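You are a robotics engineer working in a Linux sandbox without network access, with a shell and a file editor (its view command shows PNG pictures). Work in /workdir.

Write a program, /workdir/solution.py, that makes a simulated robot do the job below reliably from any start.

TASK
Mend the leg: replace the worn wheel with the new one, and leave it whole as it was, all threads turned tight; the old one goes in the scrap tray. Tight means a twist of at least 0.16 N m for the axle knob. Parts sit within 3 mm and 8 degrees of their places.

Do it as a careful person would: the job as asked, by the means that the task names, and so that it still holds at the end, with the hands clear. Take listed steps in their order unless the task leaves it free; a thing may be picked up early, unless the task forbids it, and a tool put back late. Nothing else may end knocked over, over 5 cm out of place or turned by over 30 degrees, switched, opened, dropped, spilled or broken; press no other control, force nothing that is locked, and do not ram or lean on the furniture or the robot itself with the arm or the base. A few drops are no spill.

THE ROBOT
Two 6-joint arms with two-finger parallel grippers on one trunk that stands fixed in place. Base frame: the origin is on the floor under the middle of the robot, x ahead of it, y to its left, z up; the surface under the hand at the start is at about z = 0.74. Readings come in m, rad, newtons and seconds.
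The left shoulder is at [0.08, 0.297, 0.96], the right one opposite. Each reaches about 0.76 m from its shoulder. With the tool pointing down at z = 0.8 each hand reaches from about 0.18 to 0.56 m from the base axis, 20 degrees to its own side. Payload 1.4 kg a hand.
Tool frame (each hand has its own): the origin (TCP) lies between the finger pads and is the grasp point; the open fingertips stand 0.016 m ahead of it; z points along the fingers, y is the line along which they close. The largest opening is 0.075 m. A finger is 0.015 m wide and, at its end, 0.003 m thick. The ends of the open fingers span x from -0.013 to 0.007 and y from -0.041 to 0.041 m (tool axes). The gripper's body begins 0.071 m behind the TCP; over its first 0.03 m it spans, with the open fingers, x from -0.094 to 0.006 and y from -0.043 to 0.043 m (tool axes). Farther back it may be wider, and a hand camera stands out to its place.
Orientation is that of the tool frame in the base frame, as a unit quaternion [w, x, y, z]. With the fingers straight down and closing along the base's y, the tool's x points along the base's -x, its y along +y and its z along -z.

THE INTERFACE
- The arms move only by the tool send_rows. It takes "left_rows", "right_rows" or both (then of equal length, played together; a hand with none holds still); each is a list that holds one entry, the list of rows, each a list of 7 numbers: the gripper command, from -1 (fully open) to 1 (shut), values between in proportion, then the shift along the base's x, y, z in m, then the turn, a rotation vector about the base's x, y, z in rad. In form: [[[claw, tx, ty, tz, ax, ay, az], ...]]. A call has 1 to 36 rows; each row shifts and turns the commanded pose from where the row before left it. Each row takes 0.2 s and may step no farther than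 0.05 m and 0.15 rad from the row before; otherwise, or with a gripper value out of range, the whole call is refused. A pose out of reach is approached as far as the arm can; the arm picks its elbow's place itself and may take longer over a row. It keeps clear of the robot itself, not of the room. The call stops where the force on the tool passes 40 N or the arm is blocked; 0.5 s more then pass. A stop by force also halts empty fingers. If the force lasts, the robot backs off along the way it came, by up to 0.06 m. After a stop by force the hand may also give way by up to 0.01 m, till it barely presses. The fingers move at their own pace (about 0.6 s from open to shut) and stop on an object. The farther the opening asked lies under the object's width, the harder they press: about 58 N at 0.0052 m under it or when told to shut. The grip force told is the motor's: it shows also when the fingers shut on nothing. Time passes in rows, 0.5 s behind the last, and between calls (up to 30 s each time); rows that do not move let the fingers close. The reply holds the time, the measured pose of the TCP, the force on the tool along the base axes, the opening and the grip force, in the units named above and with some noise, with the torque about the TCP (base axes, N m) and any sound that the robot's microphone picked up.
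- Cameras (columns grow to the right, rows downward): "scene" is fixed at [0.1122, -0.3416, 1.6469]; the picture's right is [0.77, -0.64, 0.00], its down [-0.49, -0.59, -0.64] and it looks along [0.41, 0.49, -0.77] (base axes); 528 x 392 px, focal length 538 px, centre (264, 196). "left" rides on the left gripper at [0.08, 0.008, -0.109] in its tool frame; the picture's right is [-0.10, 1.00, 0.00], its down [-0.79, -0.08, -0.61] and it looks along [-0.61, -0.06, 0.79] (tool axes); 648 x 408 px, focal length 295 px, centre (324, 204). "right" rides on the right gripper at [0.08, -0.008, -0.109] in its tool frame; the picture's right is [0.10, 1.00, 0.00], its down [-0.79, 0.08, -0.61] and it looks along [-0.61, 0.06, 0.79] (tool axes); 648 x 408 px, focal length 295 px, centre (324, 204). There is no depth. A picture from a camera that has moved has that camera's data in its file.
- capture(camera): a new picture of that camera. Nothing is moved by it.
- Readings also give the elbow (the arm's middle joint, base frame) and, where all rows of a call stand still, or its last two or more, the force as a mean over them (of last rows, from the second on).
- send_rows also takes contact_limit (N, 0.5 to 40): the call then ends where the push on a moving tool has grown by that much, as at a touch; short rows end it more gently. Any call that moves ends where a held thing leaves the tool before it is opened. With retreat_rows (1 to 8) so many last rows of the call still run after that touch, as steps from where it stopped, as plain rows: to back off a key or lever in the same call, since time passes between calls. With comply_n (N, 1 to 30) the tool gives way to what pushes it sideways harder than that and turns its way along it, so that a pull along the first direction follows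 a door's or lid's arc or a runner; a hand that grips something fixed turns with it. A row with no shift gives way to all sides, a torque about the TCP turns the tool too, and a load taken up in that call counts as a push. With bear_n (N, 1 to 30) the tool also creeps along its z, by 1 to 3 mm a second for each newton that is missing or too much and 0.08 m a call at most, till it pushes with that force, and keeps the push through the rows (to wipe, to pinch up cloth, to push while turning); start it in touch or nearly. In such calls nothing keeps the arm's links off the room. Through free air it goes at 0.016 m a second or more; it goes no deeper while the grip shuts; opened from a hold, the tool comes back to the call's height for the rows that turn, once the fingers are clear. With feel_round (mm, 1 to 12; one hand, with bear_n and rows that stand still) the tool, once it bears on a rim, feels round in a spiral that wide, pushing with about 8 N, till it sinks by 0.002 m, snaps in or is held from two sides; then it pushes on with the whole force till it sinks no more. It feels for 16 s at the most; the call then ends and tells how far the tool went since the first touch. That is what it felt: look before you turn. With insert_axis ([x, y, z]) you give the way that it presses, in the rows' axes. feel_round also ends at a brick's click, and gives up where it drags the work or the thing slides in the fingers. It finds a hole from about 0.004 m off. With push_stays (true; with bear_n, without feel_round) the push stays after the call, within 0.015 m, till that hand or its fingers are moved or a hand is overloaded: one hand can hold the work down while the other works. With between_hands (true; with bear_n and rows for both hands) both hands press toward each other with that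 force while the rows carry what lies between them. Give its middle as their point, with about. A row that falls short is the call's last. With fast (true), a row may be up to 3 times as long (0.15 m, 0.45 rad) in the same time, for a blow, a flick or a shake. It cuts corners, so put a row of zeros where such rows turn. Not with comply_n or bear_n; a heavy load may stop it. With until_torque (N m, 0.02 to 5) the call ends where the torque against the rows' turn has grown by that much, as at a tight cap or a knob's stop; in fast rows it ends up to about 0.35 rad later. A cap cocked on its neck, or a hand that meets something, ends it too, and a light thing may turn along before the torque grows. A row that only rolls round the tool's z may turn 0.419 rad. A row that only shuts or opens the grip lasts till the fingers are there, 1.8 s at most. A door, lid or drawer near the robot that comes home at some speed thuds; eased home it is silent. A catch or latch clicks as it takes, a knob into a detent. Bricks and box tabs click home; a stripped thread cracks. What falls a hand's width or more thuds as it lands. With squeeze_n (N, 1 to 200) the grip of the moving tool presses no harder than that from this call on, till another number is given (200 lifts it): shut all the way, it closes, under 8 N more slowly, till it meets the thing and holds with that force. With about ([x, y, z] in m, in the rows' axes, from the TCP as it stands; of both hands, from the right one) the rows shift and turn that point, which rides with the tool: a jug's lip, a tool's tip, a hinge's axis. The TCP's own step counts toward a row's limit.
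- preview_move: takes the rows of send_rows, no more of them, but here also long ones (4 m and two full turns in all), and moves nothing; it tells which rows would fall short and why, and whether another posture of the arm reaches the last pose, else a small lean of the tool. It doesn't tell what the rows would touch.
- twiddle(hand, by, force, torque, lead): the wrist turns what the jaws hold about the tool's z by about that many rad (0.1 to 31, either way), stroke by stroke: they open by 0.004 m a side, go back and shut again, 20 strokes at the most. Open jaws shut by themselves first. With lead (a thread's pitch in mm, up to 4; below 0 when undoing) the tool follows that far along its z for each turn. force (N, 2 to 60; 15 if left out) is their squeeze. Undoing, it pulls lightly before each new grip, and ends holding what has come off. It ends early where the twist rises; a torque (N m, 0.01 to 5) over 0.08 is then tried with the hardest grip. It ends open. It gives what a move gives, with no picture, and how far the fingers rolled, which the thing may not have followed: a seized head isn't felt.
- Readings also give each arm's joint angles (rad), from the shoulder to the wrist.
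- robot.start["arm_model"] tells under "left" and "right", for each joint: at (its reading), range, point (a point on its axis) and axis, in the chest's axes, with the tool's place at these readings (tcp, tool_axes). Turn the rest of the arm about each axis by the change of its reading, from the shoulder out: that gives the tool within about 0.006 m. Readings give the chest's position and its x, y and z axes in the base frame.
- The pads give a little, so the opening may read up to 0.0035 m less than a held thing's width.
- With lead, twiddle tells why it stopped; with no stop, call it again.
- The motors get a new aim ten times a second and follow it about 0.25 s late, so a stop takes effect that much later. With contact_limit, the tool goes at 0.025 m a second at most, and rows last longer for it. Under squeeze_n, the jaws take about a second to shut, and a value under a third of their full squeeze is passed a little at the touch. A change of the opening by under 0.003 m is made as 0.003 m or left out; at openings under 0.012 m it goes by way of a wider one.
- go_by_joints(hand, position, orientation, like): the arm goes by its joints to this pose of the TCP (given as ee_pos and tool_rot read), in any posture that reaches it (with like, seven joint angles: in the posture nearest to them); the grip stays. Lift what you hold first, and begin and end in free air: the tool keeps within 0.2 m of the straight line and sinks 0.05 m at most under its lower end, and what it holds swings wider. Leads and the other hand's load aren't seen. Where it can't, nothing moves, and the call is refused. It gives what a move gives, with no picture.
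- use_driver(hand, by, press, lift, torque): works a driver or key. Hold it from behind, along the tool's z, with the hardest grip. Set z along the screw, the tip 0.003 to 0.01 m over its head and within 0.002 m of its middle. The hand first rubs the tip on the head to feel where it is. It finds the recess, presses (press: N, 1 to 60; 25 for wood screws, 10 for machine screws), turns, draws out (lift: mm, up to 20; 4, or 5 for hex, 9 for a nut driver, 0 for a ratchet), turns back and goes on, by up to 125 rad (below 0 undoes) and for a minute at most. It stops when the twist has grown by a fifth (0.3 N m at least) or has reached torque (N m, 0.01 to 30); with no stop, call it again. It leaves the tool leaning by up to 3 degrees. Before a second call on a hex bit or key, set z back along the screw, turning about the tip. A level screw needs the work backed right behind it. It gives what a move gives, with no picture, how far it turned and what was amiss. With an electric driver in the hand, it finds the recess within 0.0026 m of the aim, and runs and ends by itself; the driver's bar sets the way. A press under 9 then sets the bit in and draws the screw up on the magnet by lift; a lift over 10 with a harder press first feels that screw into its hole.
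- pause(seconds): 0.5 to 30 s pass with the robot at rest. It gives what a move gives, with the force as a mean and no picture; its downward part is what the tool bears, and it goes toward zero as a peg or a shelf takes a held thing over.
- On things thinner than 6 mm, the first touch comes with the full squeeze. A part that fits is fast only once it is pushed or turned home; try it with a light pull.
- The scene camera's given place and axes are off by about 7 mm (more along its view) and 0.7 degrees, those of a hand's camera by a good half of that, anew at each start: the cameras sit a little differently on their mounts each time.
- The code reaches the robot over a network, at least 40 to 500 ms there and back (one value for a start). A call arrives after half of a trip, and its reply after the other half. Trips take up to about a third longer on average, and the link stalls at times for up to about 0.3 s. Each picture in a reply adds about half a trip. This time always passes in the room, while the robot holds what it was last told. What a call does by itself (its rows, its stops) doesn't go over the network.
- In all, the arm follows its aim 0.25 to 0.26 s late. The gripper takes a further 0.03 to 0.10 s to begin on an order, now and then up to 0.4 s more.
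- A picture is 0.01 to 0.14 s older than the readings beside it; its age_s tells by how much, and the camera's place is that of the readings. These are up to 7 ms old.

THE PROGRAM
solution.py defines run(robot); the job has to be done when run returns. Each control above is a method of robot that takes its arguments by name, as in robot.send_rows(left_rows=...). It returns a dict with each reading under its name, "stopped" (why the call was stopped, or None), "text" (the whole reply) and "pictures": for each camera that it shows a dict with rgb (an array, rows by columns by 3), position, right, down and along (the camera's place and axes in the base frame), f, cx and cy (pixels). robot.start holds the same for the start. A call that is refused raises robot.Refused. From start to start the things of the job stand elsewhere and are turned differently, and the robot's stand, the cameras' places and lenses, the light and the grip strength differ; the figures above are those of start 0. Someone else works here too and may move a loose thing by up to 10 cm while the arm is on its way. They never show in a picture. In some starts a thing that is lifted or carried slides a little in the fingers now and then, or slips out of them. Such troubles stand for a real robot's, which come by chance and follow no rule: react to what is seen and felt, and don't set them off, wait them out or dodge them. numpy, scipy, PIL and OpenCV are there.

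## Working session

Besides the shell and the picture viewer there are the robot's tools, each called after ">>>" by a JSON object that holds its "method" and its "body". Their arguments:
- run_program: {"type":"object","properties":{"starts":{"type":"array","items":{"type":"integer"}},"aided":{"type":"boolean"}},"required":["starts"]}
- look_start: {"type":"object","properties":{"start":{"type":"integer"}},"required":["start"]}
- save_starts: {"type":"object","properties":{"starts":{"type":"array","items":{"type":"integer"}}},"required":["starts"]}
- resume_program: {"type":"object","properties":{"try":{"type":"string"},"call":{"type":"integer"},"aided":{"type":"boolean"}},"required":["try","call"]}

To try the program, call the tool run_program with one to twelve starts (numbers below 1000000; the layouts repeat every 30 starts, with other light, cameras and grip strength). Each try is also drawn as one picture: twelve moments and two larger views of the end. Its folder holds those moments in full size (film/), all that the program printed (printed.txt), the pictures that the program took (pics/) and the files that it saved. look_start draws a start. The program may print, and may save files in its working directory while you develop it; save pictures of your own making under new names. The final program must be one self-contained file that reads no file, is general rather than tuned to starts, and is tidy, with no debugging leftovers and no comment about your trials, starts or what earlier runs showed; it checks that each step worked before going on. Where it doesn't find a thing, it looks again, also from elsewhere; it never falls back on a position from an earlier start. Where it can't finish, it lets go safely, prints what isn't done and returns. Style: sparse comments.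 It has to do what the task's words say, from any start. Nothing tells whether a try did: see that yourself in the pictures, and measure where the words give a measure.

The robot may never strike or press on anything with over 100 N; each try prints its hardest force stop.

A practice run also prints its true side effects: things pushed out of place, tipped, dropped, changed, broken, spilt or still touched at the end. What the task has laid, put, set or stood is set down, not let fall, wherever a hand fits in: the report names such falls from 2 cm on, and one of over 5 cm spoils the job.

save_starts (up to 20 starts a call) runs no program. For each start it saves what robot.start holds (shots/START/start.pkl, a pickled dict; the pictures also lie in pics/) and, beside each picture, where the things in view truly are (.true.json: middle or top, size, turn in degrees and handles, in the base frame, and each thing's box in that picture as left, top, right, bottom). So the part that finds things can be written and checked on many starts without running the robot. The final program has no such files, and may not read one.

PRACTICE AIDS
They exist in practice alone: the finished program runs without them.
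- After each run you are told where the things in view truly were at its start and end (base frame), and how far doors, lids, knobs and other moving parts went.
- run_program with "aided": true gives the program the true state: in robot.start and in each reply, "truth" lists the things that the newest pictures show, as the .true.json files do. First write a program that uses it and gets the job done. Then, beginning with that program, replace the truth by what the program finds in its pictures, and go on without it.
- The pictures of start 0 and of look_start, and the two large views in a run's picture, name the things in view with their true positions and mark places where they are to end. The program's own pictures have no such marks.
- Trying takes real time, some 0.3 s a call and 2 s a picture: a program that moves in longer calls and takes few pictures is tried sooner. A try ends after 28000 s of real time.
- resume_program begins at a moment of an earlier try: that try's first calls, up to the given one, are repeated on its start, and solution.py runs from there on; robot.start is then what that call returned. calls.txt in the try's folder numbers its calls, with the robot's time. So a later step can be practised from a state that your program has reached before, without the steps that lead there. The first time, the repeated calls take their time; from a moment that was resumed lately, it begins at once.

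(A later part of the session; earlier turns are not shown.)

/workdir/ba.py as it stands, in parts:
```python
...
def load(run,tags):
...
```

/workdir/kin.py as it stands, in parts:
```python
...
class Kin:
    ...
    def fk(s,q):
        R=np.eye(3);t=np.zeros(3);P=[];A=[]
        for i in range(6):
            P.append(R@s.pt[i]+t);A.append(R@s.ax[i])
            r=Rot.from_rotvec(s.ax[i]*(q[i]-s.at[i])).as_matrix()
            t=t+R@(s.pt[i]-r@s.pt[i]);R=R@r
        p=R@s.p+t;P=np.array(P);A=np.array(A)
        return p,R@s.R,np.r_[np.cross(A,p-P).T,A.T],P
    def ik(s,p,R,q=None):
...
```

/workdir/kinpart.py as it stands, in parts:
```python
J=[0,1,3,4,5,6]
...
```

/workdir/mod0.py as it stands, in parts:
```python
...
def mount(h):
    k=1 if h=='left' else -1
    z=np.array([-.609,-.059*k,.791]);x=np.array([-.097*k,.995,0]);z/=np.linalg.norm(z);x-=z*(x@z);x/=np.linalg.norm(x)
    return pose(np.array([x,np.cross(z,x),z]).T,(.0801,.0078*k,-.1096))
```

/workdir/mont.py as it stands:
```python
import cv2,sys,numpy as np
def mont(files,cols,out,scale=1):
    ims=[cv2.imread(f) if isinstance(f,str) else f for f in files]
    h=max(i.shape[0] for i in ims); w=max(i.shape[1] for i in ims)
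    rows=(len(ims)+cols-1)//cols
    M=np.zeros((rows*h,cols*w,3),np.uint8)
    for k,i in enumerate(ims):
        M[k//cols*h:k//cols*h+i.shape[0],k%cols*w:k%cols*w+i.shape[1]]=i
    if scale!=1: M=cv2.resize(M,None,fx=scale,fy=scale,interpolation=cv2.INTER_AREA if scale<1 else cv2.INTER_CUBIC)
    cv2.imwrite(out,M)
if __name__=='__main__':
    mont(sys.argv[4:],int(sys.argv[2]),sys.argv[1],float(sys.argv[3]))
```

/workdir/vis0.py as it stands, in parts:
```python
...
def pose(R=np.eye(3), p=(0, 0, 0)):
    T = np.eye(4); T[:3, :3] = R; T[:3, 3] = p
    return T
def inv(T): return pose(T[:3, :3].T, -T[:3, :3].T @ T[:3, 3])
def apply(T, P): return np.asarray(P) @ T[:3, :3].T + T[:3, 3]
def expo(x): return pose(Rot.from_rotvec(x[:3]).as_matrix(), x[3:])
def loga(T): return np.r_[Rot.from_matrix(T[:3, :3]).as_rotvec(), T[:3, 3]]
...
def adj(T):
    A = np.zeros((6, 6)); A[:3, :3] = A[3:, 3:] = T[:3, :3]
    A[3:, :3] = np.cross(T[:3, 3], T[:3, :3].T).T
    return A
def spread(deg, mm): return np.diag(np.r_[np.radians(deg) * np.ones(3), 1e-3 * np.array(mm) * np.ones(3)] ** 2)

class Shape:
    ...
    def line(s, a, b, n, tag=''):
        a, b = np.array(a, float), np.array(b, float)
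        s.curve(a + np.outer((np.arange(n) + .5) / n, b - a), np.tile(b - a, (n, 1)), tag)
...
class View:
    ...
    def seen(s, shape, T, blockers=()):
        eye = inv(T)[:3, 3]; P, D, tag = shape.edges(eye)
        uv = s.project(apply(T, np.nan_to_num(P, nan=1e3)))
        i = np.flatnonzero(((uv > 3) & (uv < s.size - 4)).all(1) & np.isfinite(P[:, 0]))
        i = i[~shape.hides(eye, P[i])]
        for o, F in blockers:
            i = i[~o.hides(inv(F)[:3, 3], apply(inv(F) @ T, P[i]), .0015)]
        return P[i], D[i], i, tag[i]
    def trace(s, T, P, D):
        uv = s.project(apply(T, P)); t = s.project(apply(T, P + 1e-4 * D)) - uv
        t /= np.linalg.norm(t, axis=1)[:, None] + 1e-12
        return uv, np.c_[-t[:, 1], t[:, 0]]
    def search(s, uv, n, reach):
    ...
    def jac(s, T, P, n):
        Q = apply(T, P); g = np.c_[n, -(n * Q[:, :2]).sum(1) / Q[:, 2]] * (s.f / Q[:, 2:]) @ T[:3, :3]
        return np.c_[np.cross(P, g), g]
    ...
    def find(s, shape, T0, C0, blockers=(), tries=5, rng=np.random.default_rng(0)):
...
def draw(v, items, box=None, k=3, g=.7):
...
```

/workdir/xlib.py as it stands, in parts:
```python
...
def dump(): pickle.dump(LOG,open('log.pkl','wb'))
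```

View /workdir/v/a.png

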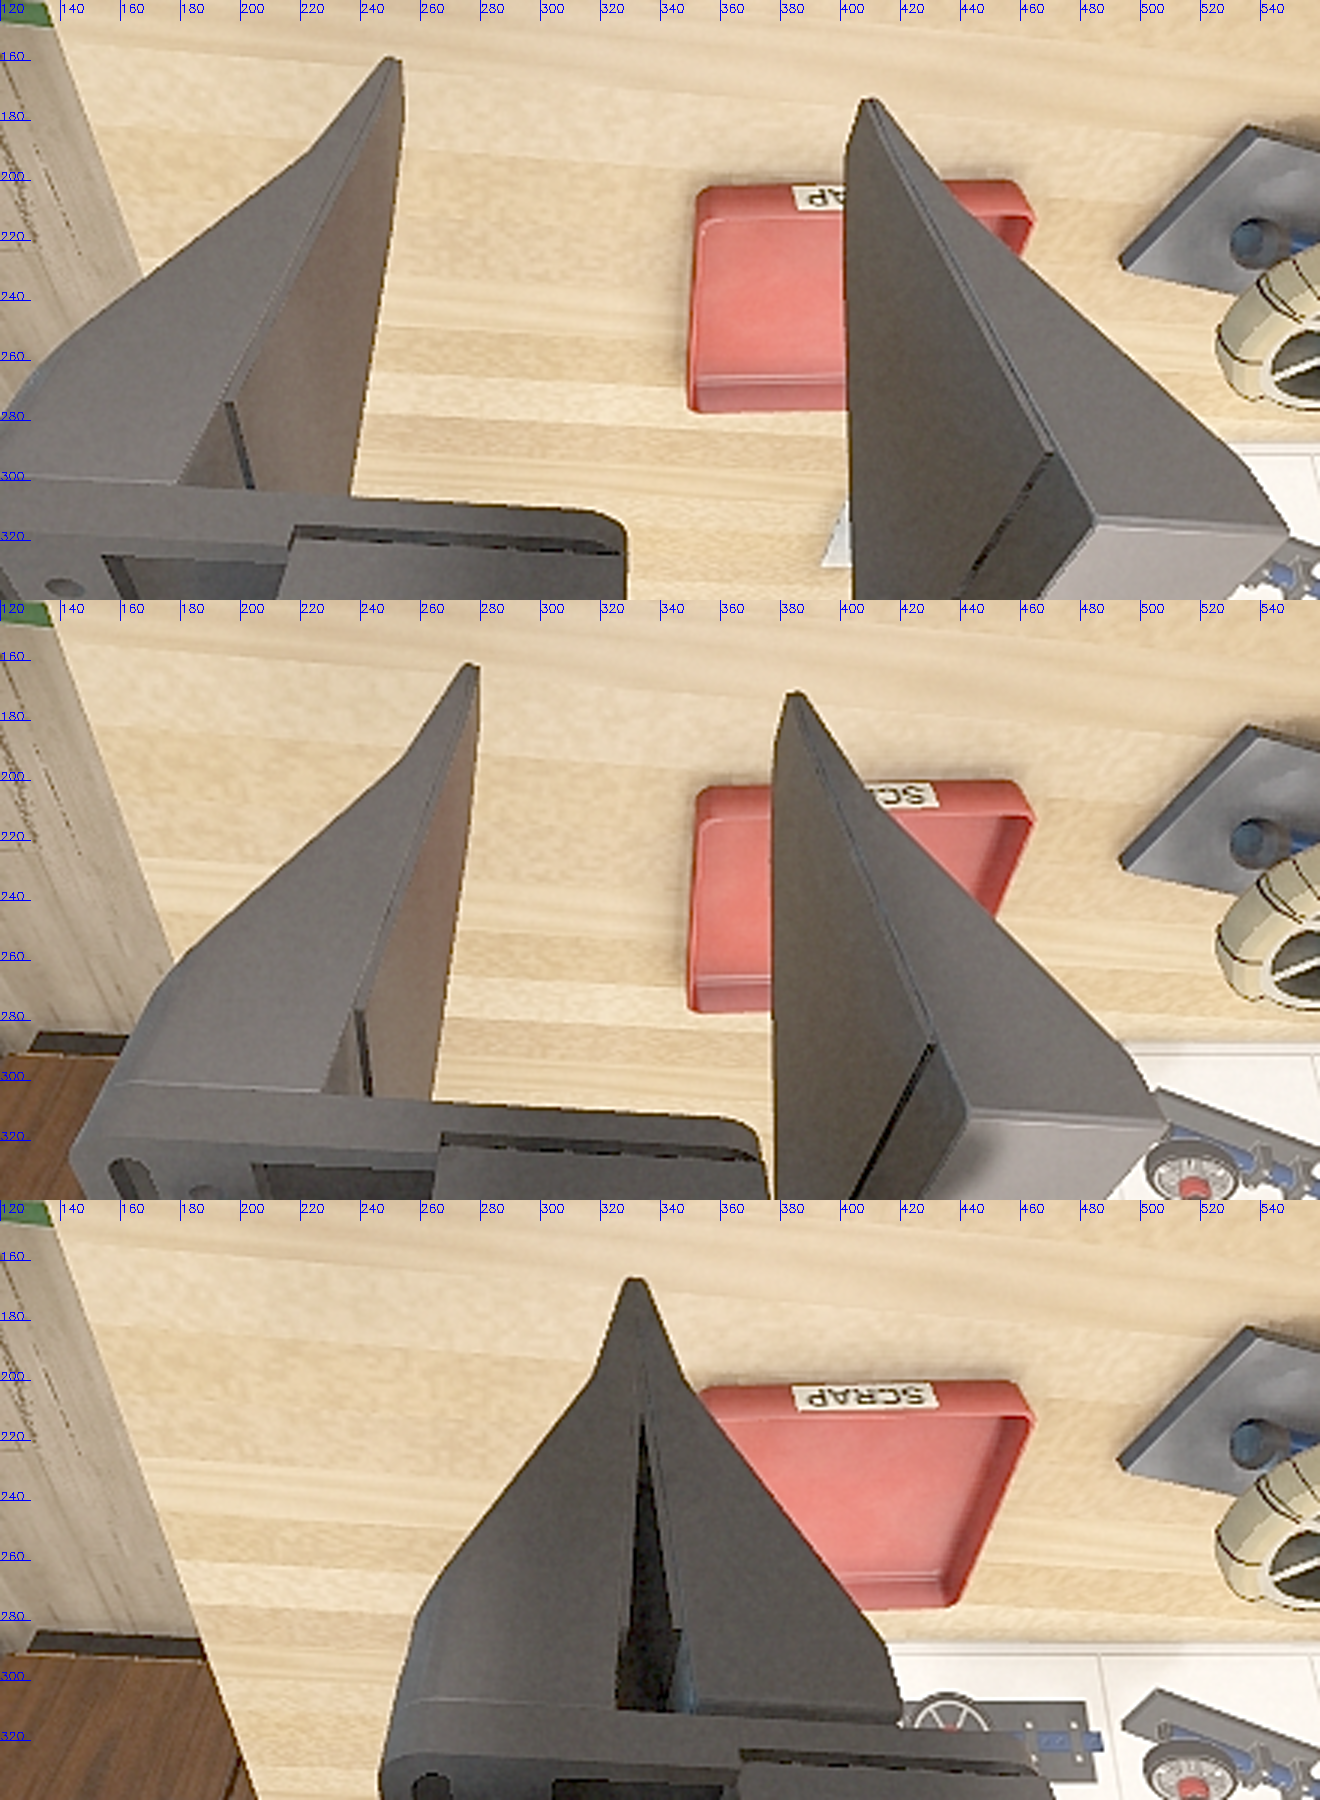

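```bash
cd /workdir; cat > fing.py <<'EOF'
from mod0 import *
import pickle
from mont import mont
from scipy.optimize import least_squares
np.set_printoptions(suppress=True,linewidth=200,precision=2)
def rot(q): return Rot.from_quat([q[1],q[2],q[3],q[0]]).as_matrix()
O=[];M={'left':[],'right':[]}
for s in range(30):
    st=pickle.load(open(f'shots/{s}/start.pkl','rb'))
    for h in M:
        v=View(st['pictures'][h]);M[h].append(inv(pose(rot(st[h+'_tool_rot']),st[h+'_ee_pos']))@v.T)
        O.append(dict(s=s,h=h,pic=st['pictures'][h],w=st[h+'_width']))
for h in M:
    d=np.array([loga(inv(mount(h))@m) for m in M[h]]);print(h,'given mount mean',np.degrees(d[:,:3].mean(0)),1e3*d[:,3:].mean(0),'sd',np.degrees(d[:,:3].std(0)),1e3*d[:,3:].std(0))
print('f',sorted(set(o['pic']['f'] for o in O)))
for s in(0,1,3,6,9,12):
    for x in pickle.load(open(f'runs/009_start{s}/log.pkl','rb')):
        if x['kind']=='move':mv=x
        elif x['tag'] in('fing','home'):O.append(dict(s=s,h=x['h'],pic=x['r']['pictures'][x['h']],w=mv['r'][x['h']+'_width']))
G=inv(mount('right'))@pose(p=(0,0,0));G=inv(mount('right')@expo(np.array([0,0,0,-.0031,.0009,.0013])))
def tri(l,r,w=.075):
    def f(p):
        return np.concatenate([(lambda Q:294.9*Q[:2]/Q[2]+[324,204]-u)(apply(G,[p[0],k*(w/2+p[1]),p[2]])) for k,u in((-1,l),(1,r))])
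    o=least_squares(f,[0,0,0.]);return o.x*1e3,o.fun
for n,l,r in(('A',(254,160.3),(407.7,173)),('B',(249,159),(412.3,172.7)),('C',(255,178),(402,191.7)),('D',(223.7,190.3),(439.3,206.7)),('E',(135,260.7),(533.3,292.3)),('F',(236.7,303),(404,316))):print(n,*tri(l,r))
pickle.dump(O,open('fingO.pkl','wb'))
EOF
python fing.py
```

```text
left given mount mean [-0.01 -0.02  0.01] [ 0.01 -0.21  0.12] sd [0.07 0.07 0.07] [0.31 0.36 0.21]
right given mount mean [-0.01  0.02 -0.02] [ 0.07  0.23 -0.24] sd [0.06 0.05 0.07] [0.47 0.37 0.3 ]
f [294.9]
A [ 7.07 -0.67 12.88] [ 0.01 -0.16 -0.01  0.16]
B [ 7.03  1.82 13.69] [ 0.01 -0.08 -0.01  0.08]
C [-3.64 -0.54 13.23] [-0.07  0.87  0.07 -0.9 ]
D [  8.34   5.99 -14.28] [ 0.02 -0.24 -0.02  0.25]
E [ 16.8   14.99 -59.78] [-0.2   3.17  0.22 -3.43]
F [-43.03   1.31 -31.27] [-0.1   1.79  0.1  -1.85]
```

```bash
cd /workdir; cat > fing2.py <<'EOF'
from mod0 import *
import pickle,sys
from mont import mont
np.set_printoptions(suppress=True,linewidth=200,precision=2)
O=pickle.load(open('fingO.pkl','rb'))
V=np.array([(7.0,-.3,13.5),(7.0,2.0,13.7),(-3.6,-.3,13.3),(8,6,-14),(11,17,-56),(-43,1.3,-31)])*1e-3
ED=[(0,1,2),(0,2,5),(1,3,14),(3,4,24),(2,5,24)]
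def fingers(V,w):
    s=Shape()
    for k in(-1,1):
        Q=V*[1,k,1]+[0,k*w/2,0]
        for a,b,n in ED:
            if w<.01 and 2 in(a,b):continue
            d=(Q[b]-Q[a])*(.25 if n==2 else .06);s.line(Q[a]+d,Q[b]-d,n,f'{a}{b}')
    return s
groups={}
for o in O: o['v']=View(o['pic']);groups.setdefault((o['s'],o['h']),[]).append(o)
C0=spread(.45,3.5)
X={}
for key,g in groups.items():
    G=inv(mount(key[1]));A=adj(inv(G));o=g[0]
    X[key]=o['v'].find(fingers(V,o['w']),G,A@C0@A.T)[0]
V0=V.copy()
for it,reach in enumerate((4,3,3,2,2,2,2,1.5,1.5,1.5)):
    H=np.eye(18)/.004**2;gg=-H@(V-V0).ravel();res=[];keep={}
    for key,g in groups.items():
        G=inv(mount(key[1]));A=adj(inv(G));I0=np.linalg.inv(A@C0@A.T)
        if it in(3,):X[key]=g[0]['v'].find(fingers(V,g[0]['w']),G,A@C0@A.T)[0]
        T=X[key];Hc=I0.copy();gc=-I0@loga(inv(G)@T);Xc=np.zeros((18,6))
        for o in g:
            v=o['v'];S=fingers(V,o['w']);P,D,i,tag=v.seen(S,T);uv,n=v.trace(T,P,D);off,w=v.search(uv,n,reach);J=v.jac(T,P,n)
            B=np.array([(J[:,3:]*(fingers(V+1e-5*e.reshape(6,3),o['w']).P[i]-P)).sum(1)/1e-5 for e in np.eye(18)]).T
            u=w/(1+(off/(.4*reach))**2)**2
            Hc+=J.T@(J*u[:,None]);gc+=J.T@(u*off);Xc+=B.T@(J*u[:,None]);H+=B.T@(B*u[:,None]);gg+=B.T@(u*off);res+=list(zip(tag,off,w))
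        Hi=np.linalg.inv(Hc);H-=Xc@Hi@Xc.T;gg-=Xc@Hi@gc;keep[key]=(Hi,gc,Xc)
    dv=np.linalg.solve(H,gg);V=V+dv.reshape(6,3)
    for key,(Hi,gc,Xc) in keep.items():X[key]=X[key]@expo(Hi@(gc-Xc.T@dv))
print(V*1e3)
for t in sorted(set(r[0] for r in res)):
    a=np.array([r[1:] for r in res if r[0]==t]);print(t,len(a),'score',(a[:,1]*np.exp(-.5*(a[:,0]/.6)**2)).mean().round(2),'sd',a[a[:,1]>.5,0].std().round(2))
for h in('left','right'):
    d=np.array([loga(inv(mount(h))@inv(T)) for k,T in X.items() if k[1]==h]);print(h,np.degrees(d[:,:3].mean(0)),1e3*d[:,3:].mean(0),'sd',np.degrees(d[:,:3].std(0)),1e3*d[:,3:].std(0))
for s in(0,1,3,6,9,12):
    for h in('right','left'):
        d=loga(inv(mount(h))@inv(X[s,h]));print(s,h,np.degrees(d[:3]),1e3*d[3:])
pickle.dump((V,X),open('fing.pkl','wb'))
mont([draw(o['v'],[(fingers(V,o['w']),X[o['s'],o['h']],())],(120,140,560,330),2) for o in(O[1],O[6],O[61],O[62],O[70],O[75])],2,'v/a.png')
EOF
time python fing2.py
```

```text
[[  4.71   0.4   16.71]
 [  6.03   2.75  16.06]
 [ -7.5   -0.26  12.9 ]
 [  7.39   6.91 -13.42]
 [  9.01  22.06 -54.15]
 [-44.15   1.65 -30.01]]
01 432 score 0.75 sd 0.38
02 960 score 0.79 sd 0.31
13 3024 score 0.76 sd 0.6
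25 4608 score 0.86 sd 0.28
34 5184 score 0.77 sd 0.48
left [0.   0.2  0.15] [-0.5   0.36 -0.19] sd [0.23 0.21 0.2 ] [2.53 2.06 4.77]
right [ 0.04 -0.08 -0.1 ] [ 0.96 -0.33 -0.09] sd [0.21 0.21 0.26] [2.3  2.61 4.37]
0 right [ 0.15 -0.2  -0.06] [-2.65  1.44  0.46]
0 left [-0.09 -0.    0.08] [0.21 1.94 4.96]
1 right [0.09 0.07 0.12] [ 4.44 -2.25 -3.4 ]
1 left [ 0.01 -0.1   0.23] [-5.55  1.93 -1.87]
3 right [ 0.07 -0.31 -0.39] [-2.69  2.2  -4.11]
3 left [ 0.51  0.12 -0.09] [-1.04 -2.28 -3.95]
6 right [ 0.18 -0.42  0.  ] [-3.59  1.65 -9.84]
6 left [-0.41  0.56  0.27] [ 1.01  1.81 -1.39]
9 right [-0.34 -0.07  0.05] [ 1.48 -4.78  0.15]
9 left [0.28 0.17 0.17] [-5.83 -0.32 -0.71]
12 right [-0.04 -0.37  0.13] [ 1.01  1.94 -2.11]
12 left [-0.27  0.35  0.5 ] [-0.27  3.69  0.1 ]
real	0m20.274s
user	0m18.906s
sys	0m1.640s
```

View /workdir/v/a.png

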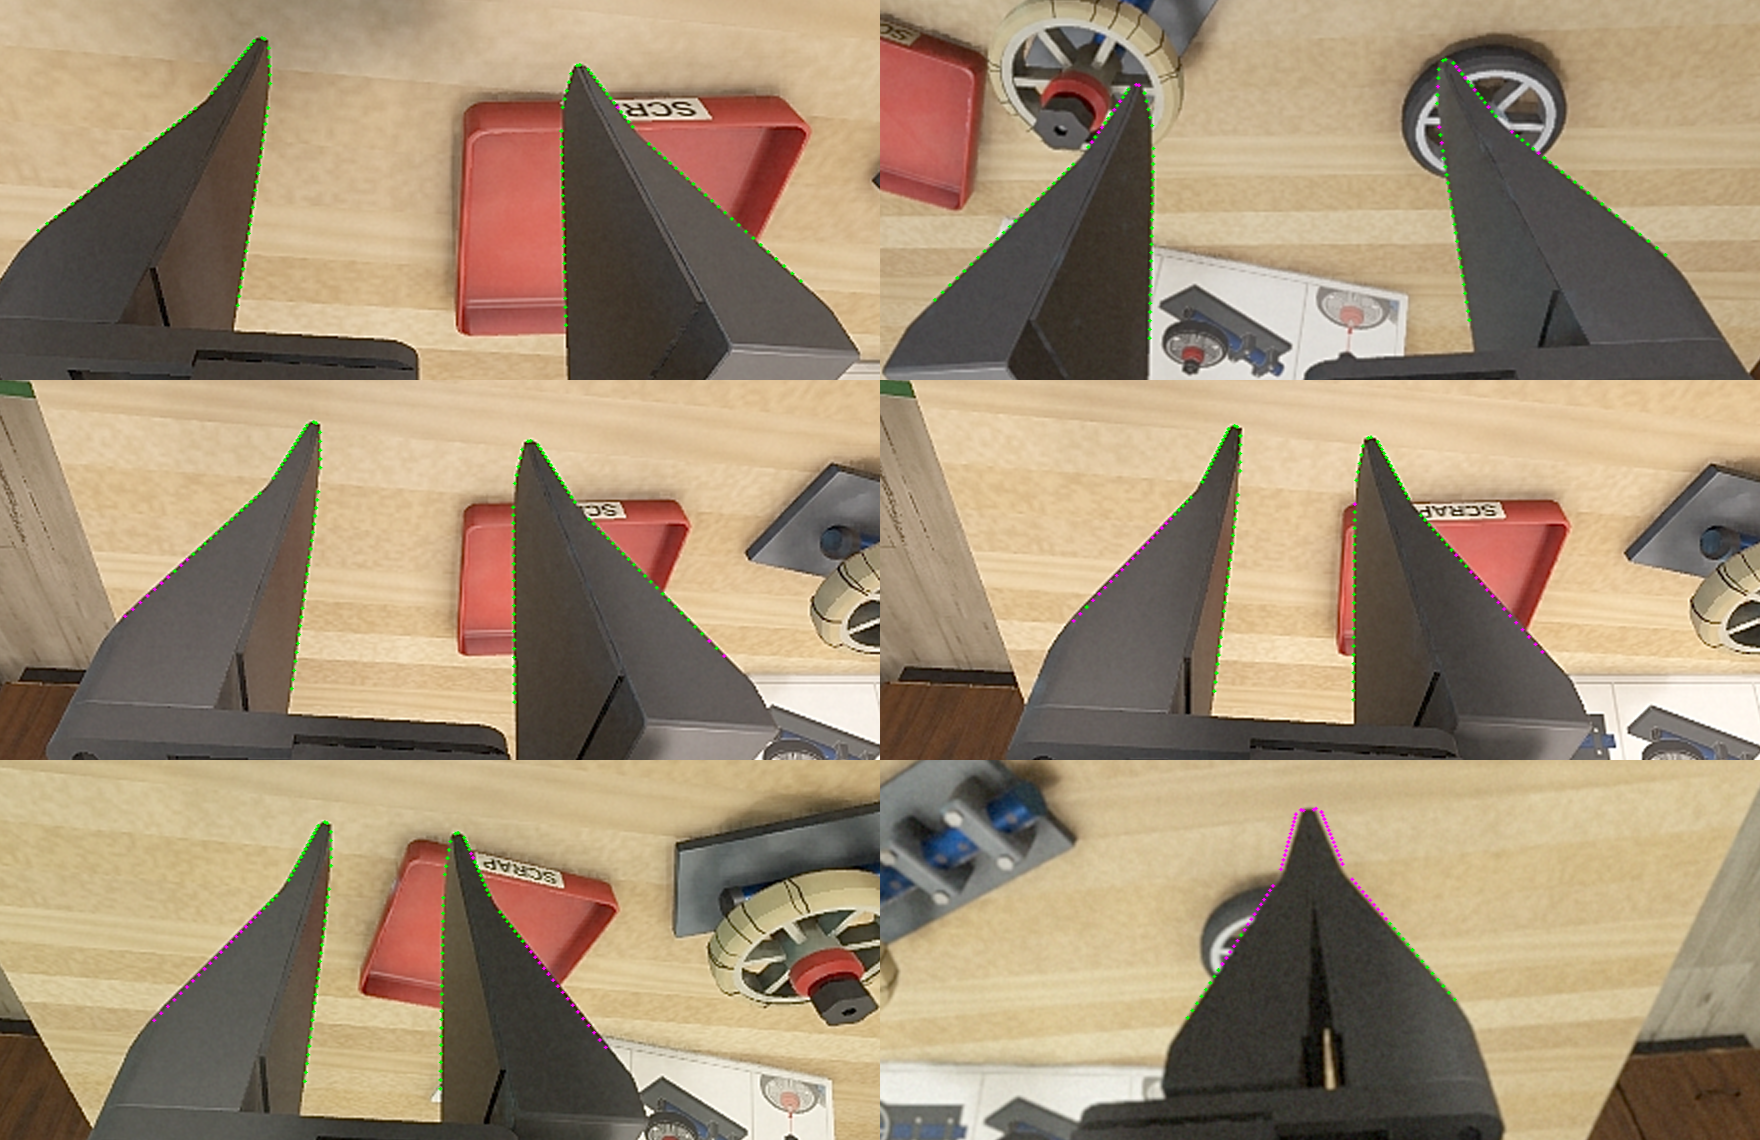

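```bash
cd /workdir; sed -i "s/^groups={}/O=[o for o in O if o['w']>.02];groups={}/; s/^C0=spread(.45,3.5)/C0=spread(.28,(2.5,2.5,4.6))/" fing2.py; python fing2.py | head -14; python -c "
import pickle,numpy as np,cv2,glob
from mont import mont
for r in ('007_start4','008_start4'):
  L=pickle.load(open('runs/'+r+'/log.pkl','rb'))
  P=[x for x in L if x['kind']=='pic']
  print(r,[(i,x['h'][0],x['tag']) for i,x in enumerate(P)])
P=[x for x in P if x['h']!='scene']
mont([x['r']['pictures'][x['h']]['rgb'][:300,100:548,::-1] for x in P[:16]],4,'v/b.png',1)
"; cat runs/008_start4/printed.txt | cut -c1-220 | head -60
```

```text
[[  4.92   0.32  16.33]
 [  6.45   2.58  15.39]
 [ -7.28  -0.34  12.4 ]
 [  6.51   7.44 -12.18]
 [  6.77  24.23 -53.06]
 [-44.55   1.83 -29.6 ]]
01 384 score 0.82 sd 0.37
02 960 score 0.78 sd 0.32
13 2688 score 0.87 sd 0.28
25 4608 score 0.86 sd 0.28
34 4608 score 0.9 sd 0.21
left [-0.    0.04  0.07] [-0.1   0.37 -0.33] sd [0.16 0.14 0.19] [2.7  2.21 4.78]
right [ 0.01  0.04 -0.02] [ 0.67 -0.37 -0.24] sd [0.17 0.14 0.23] [2.44 2.76 4.39]
0 right [0.17 0.03 0.05] [-3.23  1.53  0.28]
007_start4 [(0, 'r', 'heldknob'), (1, 'r', 'held'), (2, 'r', 'placed'), (3, 'r', 'placed'), (4, 'r', 'cover'), (5, 'r', 'cover'), (6, 'r', 'cover'), (7, 'r', 'heldcover'), (8, 'l', ''), (9, 'r', 'held'), (10, 'r', 'placed'), (11, 'r', 'placed'), (12, 'r', 'wheel'), (13, 'r', 'wheel'), (14, 'r', 'wheel'), (15, 'r', 'heldwheel'), (16, 'l', ''), (17, 'r', 'heldwheel'), (18, 'l', ''), (19, 'r', 'held'), (20, 'r', 'placed'), (21, 'r', 'placed'), (22, 'l', ''), (23, 'r', 'leg'), (24, 'r', 'leg'), (25, 'r', 'leg'), (26, 'r', 'leg'), (27, 'r', 'leg'), (28, 'r', 'leg'), (29, 'r', 'leg'), (30, 'r', 'leg'), (31, 'r', 'leg'), (32, 'r', 'leg'), (33, 'l', 'leg'), (34, 'l', 'leg'), (35, 'l',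 'leg'), (36, 'l', 'leg'), (37, 'l', 'leg'), (38, 'l', 'leg'), (39, 'l', 'leg'), (40, 'l', 'leg'), (41, 'l', 'leg'), (42, 'l', 'leg')]
008_start4 [(0, 'r', 'heldknob'), (1, 'r', 'held'), (2, 'r', 'placed'), (3, 'r', 'placed'), (4, 'r', 'cover'), (5, 'r', 'cover'), (6, 'r', 'cover'), (7, 'r', 'heldcover'), (8, 'l', ''), (9, 'r', 'held'), (10, 'r', 'placed'), (11, 'r', 'placed'), (12, 'r', 'wheel'), (13, 'r', 'wheel'), (14, 'r', 'wheel'), (15, 'r', 'heldwheel'), (16, 'l', ''), (17, 'r', 'heldwheel'), (18, 'l', ''), (19, 'r', 'held'), (20, 'r', 'placed'), (21, 'r', 'placed'), (22, 'l', ''), (23, 'r', 'leg'), (24, 'r', 'leg'), (25, 'r', 'leg'), (26, 'r', 'leg'), (27, 'r', 'leg'), (28, 'r', 'leg'), (29, 'r', 'leg'), (30, 'r', 'leg'), (31, 'r', 'leg'), (32, 'r', 'leg'), (33, 'l', 'leg'), (34, 'l', 'leg'), (35, 'l', 'leg'), (36, 'l', 'leg'), (37, 'l', 'leg'), (38, 'l', 'leg'), (39, 'l', 'leg'), (40, 'l', 'leg'), (41, 'l', 'leg'), (42, 'l', 'leg')]
touch t 266.9 p [ 0.2994 -0.2018  0.7609] e [ 1.3 -0.7  6.9] [ 0.1 -0.1  0.1]  f [-0.8 -0.4  5.2] [-0.04 -0.01  0.  ] w 0.032 23.3 []
rel t 267.9 p [ 0.2994 -0.2013  0.7611] e [ 1.3 -0.2  7.1] [-0.2 -0.3  0.1]  f [-0.4 -0.7  1.4] [-0.03  0.03  0.  ] w 0.0601 0.1 []
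[('new wheel', [0.511, 0.272, 0.76], -104.0, 0), ('hub cover', [0.406, -0.054, 0.844], -111.0, 0), ('axle knob', [0.3, -0.205, 0.749], -154.0, 0), ('worn wheel', [0.406, -0.054, 0.817], -111.0, 0)]
down t 274.9 p [ 0.4067 -0.0522  0.8608] e [ 2.6 -1.1  5.8] [ 0.1 -0.4  0.3]  f [ 0.6 -0.2  0.3] [-0.01  0.    0.01] w 0.0601 0.1 []
grip t 277.1 p [ 0.405  -0.0508  0.8583] e [0.9 0.3 3.3] [ 0.2 -0.1  0.3]  f [-0.1  0.2 -0.4] [0.03 0.02 0.01] w 0.0382 19.0 []
lift t 280.0 p [ 0.4043 -0.0513  0.9037] e [ 0.2 -0.2 -1.3] [-0.2  0.5  0.5]  f [ 2.3  1.8 -0.1] [0.02 0.01 0.01] w 0.0382 18.9 []
[('new wheel', [0.511, 0.272, 0.76], -104.0, 0), ('hub cover', [0.405, -0.055, 0.89], -113.0, 1), ('axle knob', [0.3, -0.205, 0.749], -154.0, 0), ('worn wheel', [0.406, -0.054, 0.817], -111.0, 0)]
touch t 285.6 p [ 0.3    -0.29    0.7799] e [ 2.2  0.  29.4] [-0.5 -0.1  0.3]  f [ 0.5 -0.9  0.8] [-0.02  0.01 -0.01] w 0.0382 19.0 []
rel t 286.6 p [ 0.3002 -0.289   0.7801] e [ 2.4  1.  29.6] [-0.2 -0.1  0.3]  f [ 0.  -1.3 -0.9] [0.03 0.   0.05] w 0.0603 0.0 []
[('new wheel', [0.511, 0.272, 0.76], -104.0, 0), ('hub cover', [0.302, -0.288, 0.747], -143.0, 0), ('axle knob', [0.3, -0.205, 0.749], -154.0, 0), ('worn wheel', [0.406, -0.054, 0.817], -111.0, 0)]
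down t 294.2 p [ 0.4068 -0.0525  0.8752] e [ 2.5 -1.1 33.2] [ 0.1 -0.4  0.2]  f [ 0.2 -0.2  0.9] [-0.02  0.01 -0.02] w 0.0603 0.0 []
grip t 295.6 p [ 0.4052 -0.0514  0.8728] e [ 0.9  0.  30.8] [0.1 0.1 0.3]  f [-0.6  0.3 -0.3] [-0.11 -0.08 -0.03] w 0.0073 51.9 []
lift t 298.1 p [ 0.3994 -0.054   0.8754] e [-4.9 -2.6 -6.6] [-1.9  2.7  0.5]  f [ -0.7   0.2 -18.2] [-0.17 -0.08 -0.01] w 0.0073 51.6 []
[('new wheel', [0.511, 0.272, 0.76], -104.0, 0), ('hub cover', [0.302, -0.288, 0.747], -143.0, 0), ('axle knob', [0.3, -0.205, 0.749], -154.0, 0), ('worn wheel', [0.4, -0.056, 0.817], -113.0, 0)]
lift t 301.3 p [ 0.4008 -0.0559  0.9017] e [ -3.5  -4.5 -30.3] [-4.9  4.7  0.4]  f [ -3.9  -0.7 -22.7] [-0.34 -0.25 -0.01] w 0.0073 51.8 []
[('new wheel', [0.511, 0.272, 0.76], -104.0, 0), ('hub cover', [0.302, -0.288, 0.747], -143.0, 0), ('axle knob', [0.3, -0.205, 0.749], -154.0, 0), ('worn wheel', [0.398, -0.063, 0.842], -112.0, 8)]
   >> ['stopped in row 5 (right hand): the held thing left the tool; the commanded pose is now the measured one']
touch t 307.3 p [ 0.4787 -0.2475  0.7858] e [1.9 0.9 2.8] [ 0.1 -0.2  0.1]  f [ 0.5 -0.3  0.8] [0.01 0.04 0.  ] w 0.0 38.5 []
rel t 308.5 p [ 0.4779 -0.2474  0.7842] e [1.1 1.  1.2] [ 0.2 -0.1  0.2]  f [-1.1 -0.1  1.2] [ 0.   -0.03  0.  ] w 0.0603 0.1 []
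[('new wheel', [0.511, 0.272, 0.76], -104.0, 0), ('hub cover', [0.302, -0.288, 0.747], -143.0, 0), ('axle knob', [0.3, -0.205, 0.749], -154.0, 0), ('worn wheel', [0.426, -0.117, 0.835], -95.0, 6)]
```

View /workdir/v/b.png

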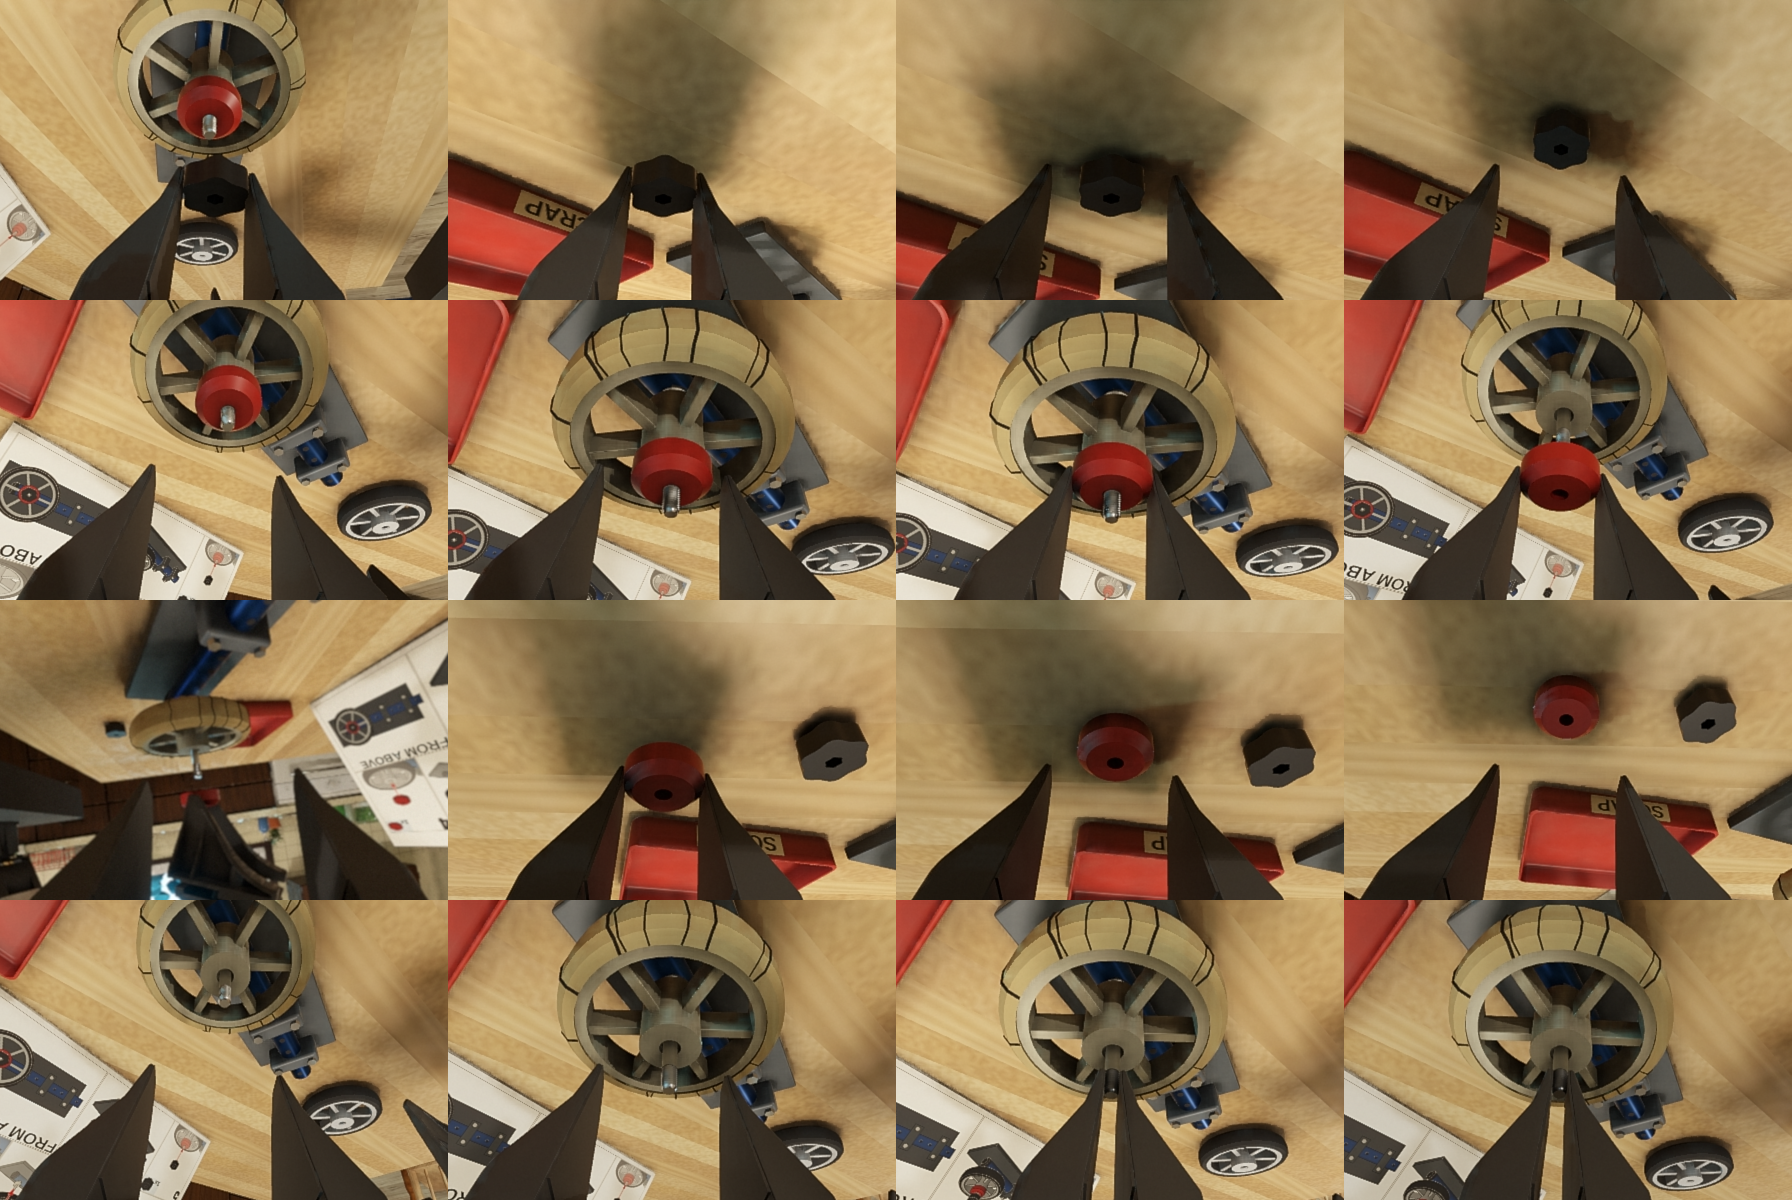

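```bash
cd /workdir
cat > err4.py <<'EOF'
from ba import *
from kin import Kin,J as JJ
np.set_printoptions(suppress=True,linewidth=200,precision=2)
O=pickle.load(open('e1.pkl','rb'))+pickle.load(open('e2.pkl','rb'))
V,XX=pickle.load(open('fing.pkl','rb'))
data=[]
for s in(0,1,3,6,9,12):
  st=pickle.load(open(f'shots/{s}/start.pkl','rb'));LG=pickle.load(open(f'runs/009_start{s}/log.pkl','rb'))
  for h in('right','left'):
    K=Kin(st['arm_model'][h],np.array(st['chest position']));X=[o for o in O if o['run']==f'runs/009_start{s}' and o['h']==h and o['sc']>.5 and o['tag']=='leg']
    qs=[(0,np.array(st[h+'_joint angles'])[JJ])]+[(x['r']['time_s'],np.array(x['r'][h+'_joint angles'])[JJ]) for x in LG if x['kind']=='move' and x['h']==h]
    sg={};b=np.zeros(6)
    for (t0,q0),(t,q) in zip(qs,qs[1:]):b=np.clip(b+(q-q0)/.005,-1,1);sg[t]=b
    rows=[]
    for o in X:
        r=o['mv']['r'];q=np.array(r[h+'_joint angles'])[JJ];p,R,Jm,P=K.fk(q);A=Jm[3:].T
        true=o['W']@inv(o['T'])@XX[s,h];e=loga(inv(o['tool'])@true)
        Rc=o['tool'][:3,:3];Jc=np.r_[Rc.T@Jm[3:],Rc.T@Jm[:3]]
        tau=np.zeros(6)
        for m,c,n in((1.,(P[1]+P[2])/2,2),(1.,(P[2]+P[3])/2,3),(.5,P[3],4),(1.,P[5]+R[:,2]*.04,6)):
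            tau[:n]+=m*(np.cross(c-P[:n],[0,0,-9.8])*A[:n]).sum(1)
        tm=Jm.T@np.r_[r[h+'_force'],r[h+'_moment']]
        qc=K.ik(o['mv']['cp'],o['mv']['cR'],q)[0];qr=K.ik(o['tool'][:3,3],Rc,q)[0]
        A2=adj(inv(XX[s,h])@o['T'])
        rows.append(dict(e=e,J=Jc,tau=tau,sg=sg[r['time_s']],tm=tm,lag=(qc-qr)*100,W=A2[:,[2,3,4]],C=A2@o['Cp']@A2.T,Am=adj(mount(h))))
    data.append((s,h,rows))
def fit(feat,verbose=False):
    tot=[];ev=0
    for s,h,rows in data:
        sd=np.r_[np.radians([2.5]*6),np.radians([.15]*3),[.0005]*3,[.005,.0004,.0004],np.concatenate([np.radians(v)*np.ones(6)+1e-9 for k,v in feat]+[[]])]
        H=np.diag(1/sd**2);g=0;Bs=[]
        for o in rows:
            B=np.concatenate([o['J'],o['Am'],o['W']]+[o['J']*(o[k] if isinstance(k,str) else k(o)) for k,v in feat],1);I=np.linalg.inv(o['C']+spread(.1,.35));H=H+B.T@I@B;g=g+B.T@I@o['e'];Bs.append(B);ev-=.5*o['e']@I@o['e']
        x=np.linalg.solve(H,g);ev+=.5*g@x-.5*np.linalg.slogdet(H*sd[:,None]*sd)[1];r=np.array([o['e']-B@x for o,B in zip(rows,Bs)]);tot+=list(r)
        if verbose:print(s,h[0],len(rows),np.degrees(x[:6]),'|',*[np.degrees(x[15+6*i:21+6*i]) for i in range(len(feat))],'tcp err',1e3*np.mean([o['e'][3:] for o in rows],0))
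    r=np.array(tot);return 'ev %.0f'%ev,np.degrees(r[:,:3].std(0)),1e3*r[:,3:].std(0)
print('none',*fit([]))
for n,f in (('tau',[('tau',.3)]),('tau+sg',[('tau',.3),('sg',.1)]),('tau+sg0',[('tau',.3),('sg',np.array([.1,0,0,0,0,0]))]),('tau+tm',[('tau',.3),('tm',.2)]),('tau+lag',[('tau',.3),('lag',.2)]),('tau+sgn tm',[('tau',.3),(lambda o:np.tanh(o['tm']/.1),.1)]),('tau+sg0+sgn tau',[('tau',.3),('sg',np.array([.1,0,0,0,0,0])),(lambda o:np.tanh(o['tau']/.1),.1)])):print(n,*fit(f))
fit([('tau',.3),('sg',.1)],True)
EOF
python err4.py
```

```text
none ev -2042 [0.15 0.12 0.18] [0.64 0.84 0.58]
tau ev -1551 [0.14 0.16 0.18] [0.65 0.79 0.46]
tau+sg ev -1284 [0.14 0.17 0.15] [0.55 0.56 0.4 ]
tau+sg0 ev -1254 [0.14 0.16 0.15] [0.57 0.58 0.43]
tau+tm ev -1555 [0.14 0.16 0.18] [0.64 0.74 0.46]
tau+lag ev -1398 [0.14 0.16 0.16] [0.58 0.62 0.44]
tau+sgn tm ev -1570 [0.14 0.16 0.17] [0.63 0.75 0.45]
tau+sg0+sgn tau ev -1251 [0.14 0.16 0.15] [0.57 0.58 0.43]
0 r 16 [-0.42  0.45 -0.5   0.85 -0.38 -1.12] | [ 0.    0.01  0.03  0.11  0.16 -0.  ] [-0.11 -0.02  0.   -0.    0.    0.02] tcp err [ 4.31 -2.67  3.14]
0 l 16 [-0.02 -1.74  1.08 -1.31 -1.16 -3.75] | [0.   0.1  0.   0.12 0.24 0.  ] [-0.11 -0.02  0.    0.02 -0.04 -0.03] tcp err [-0.11 -0.18 -0.32]
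1 r 16 [ 0.26 -0.56  0.17 -0.93  0.73 -1.6 ] | [ 0.    0.04  0.09  0.02  0.13 -0.  ] [-0.07 -0.    0.02  0.04  0.02  0.02] tcp err [-0.17 -0.68  2.61]
1 l 14 [ 0.13  1.39 -1.38  1.34  1.57 -0.74] | [ 0.   -0.03  0.05  0.19  0.04  0.  ] [-0.1   0.    0.04  0.    0.01 -0.  ] tcp err [2.9  3.43 3.47]
3 r 16 [ 0.02  1.56 -1.25  1.12  2.19  0.84] | [ 0.   -0.05  0.15  0.05  0.03  0.  ] [-0.04 -0.    0.02 -0.02 -0.03 -0.01] tcp err [ 3.   -4.65  4.51]
3 l 16 [-0.38 -1.8   1.17 -1.36 -1.64  0.95] | [ 0.    0.11  0.05  0.13 -0.01 -0.  ] [-0.04 -0.   -0.02 -0.01 -0.02  0.  ] tcp err [ 1.67 -2.93  1.63]
6 r 16 [-0.16  0.79 -1.16  0.5   0.42 -2.99] | [ 0.   -0.03  0.17  0.09  0.04 -0.  ] [-0.12  0.01  0.03  0.   -0.02 -0.06] tcp err [ 0.7  -3.92  2.72]
6 l 16 [ 0.91 -1.64  1.37 -2.24  0.89 -1.11] | [ 0.    0.09 -0.05  0.07  0.13  0.  ] [-0.12  0.    0.02  0.03 -0.04 -0.02] tcp err [-3.8  -3.47  0.71]
9 r 16 [-0.48  1.73 -3.23  1.94 -0.26 -2.73] | [ 0.   -0.08  0.42 -0.21 -0.09  0.  ] [-0.12 -0.01  0.02  0.02 -0.06 -0.04] tcp err [ 1.94 -4.31  2.84]
9 l 1 [-0.97  1.   -2.53  4.67  1.29 -1.13] | [ 0.    0.17 -0.21  0.06 -0.    0.  ] [-0.   -0.   -0.   -0.01  0.   -0.  ] tcp err [ 8.14 15.7  11.79]
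12 r 16 [ 0.47 -0.59  0.3  -0.8   0.67 -1.05] | [0.   0.04 0.04 0.02 0.35 0.  ] [-0.1  -0.02  0.    0.01  0.02  0.02] tcp err [0.56 1.83 0.95]
12 l 13 [-0.11 -6.78  7.3  -5.72 -3.52 -1.48] | [ 0.    0.3  -0.39 -1.07  0.55  0.  ] [-0.09 -0.01  0.06  0.19  0.03  0.11] tcp err [-6.51 -7.9  -6.61]
```

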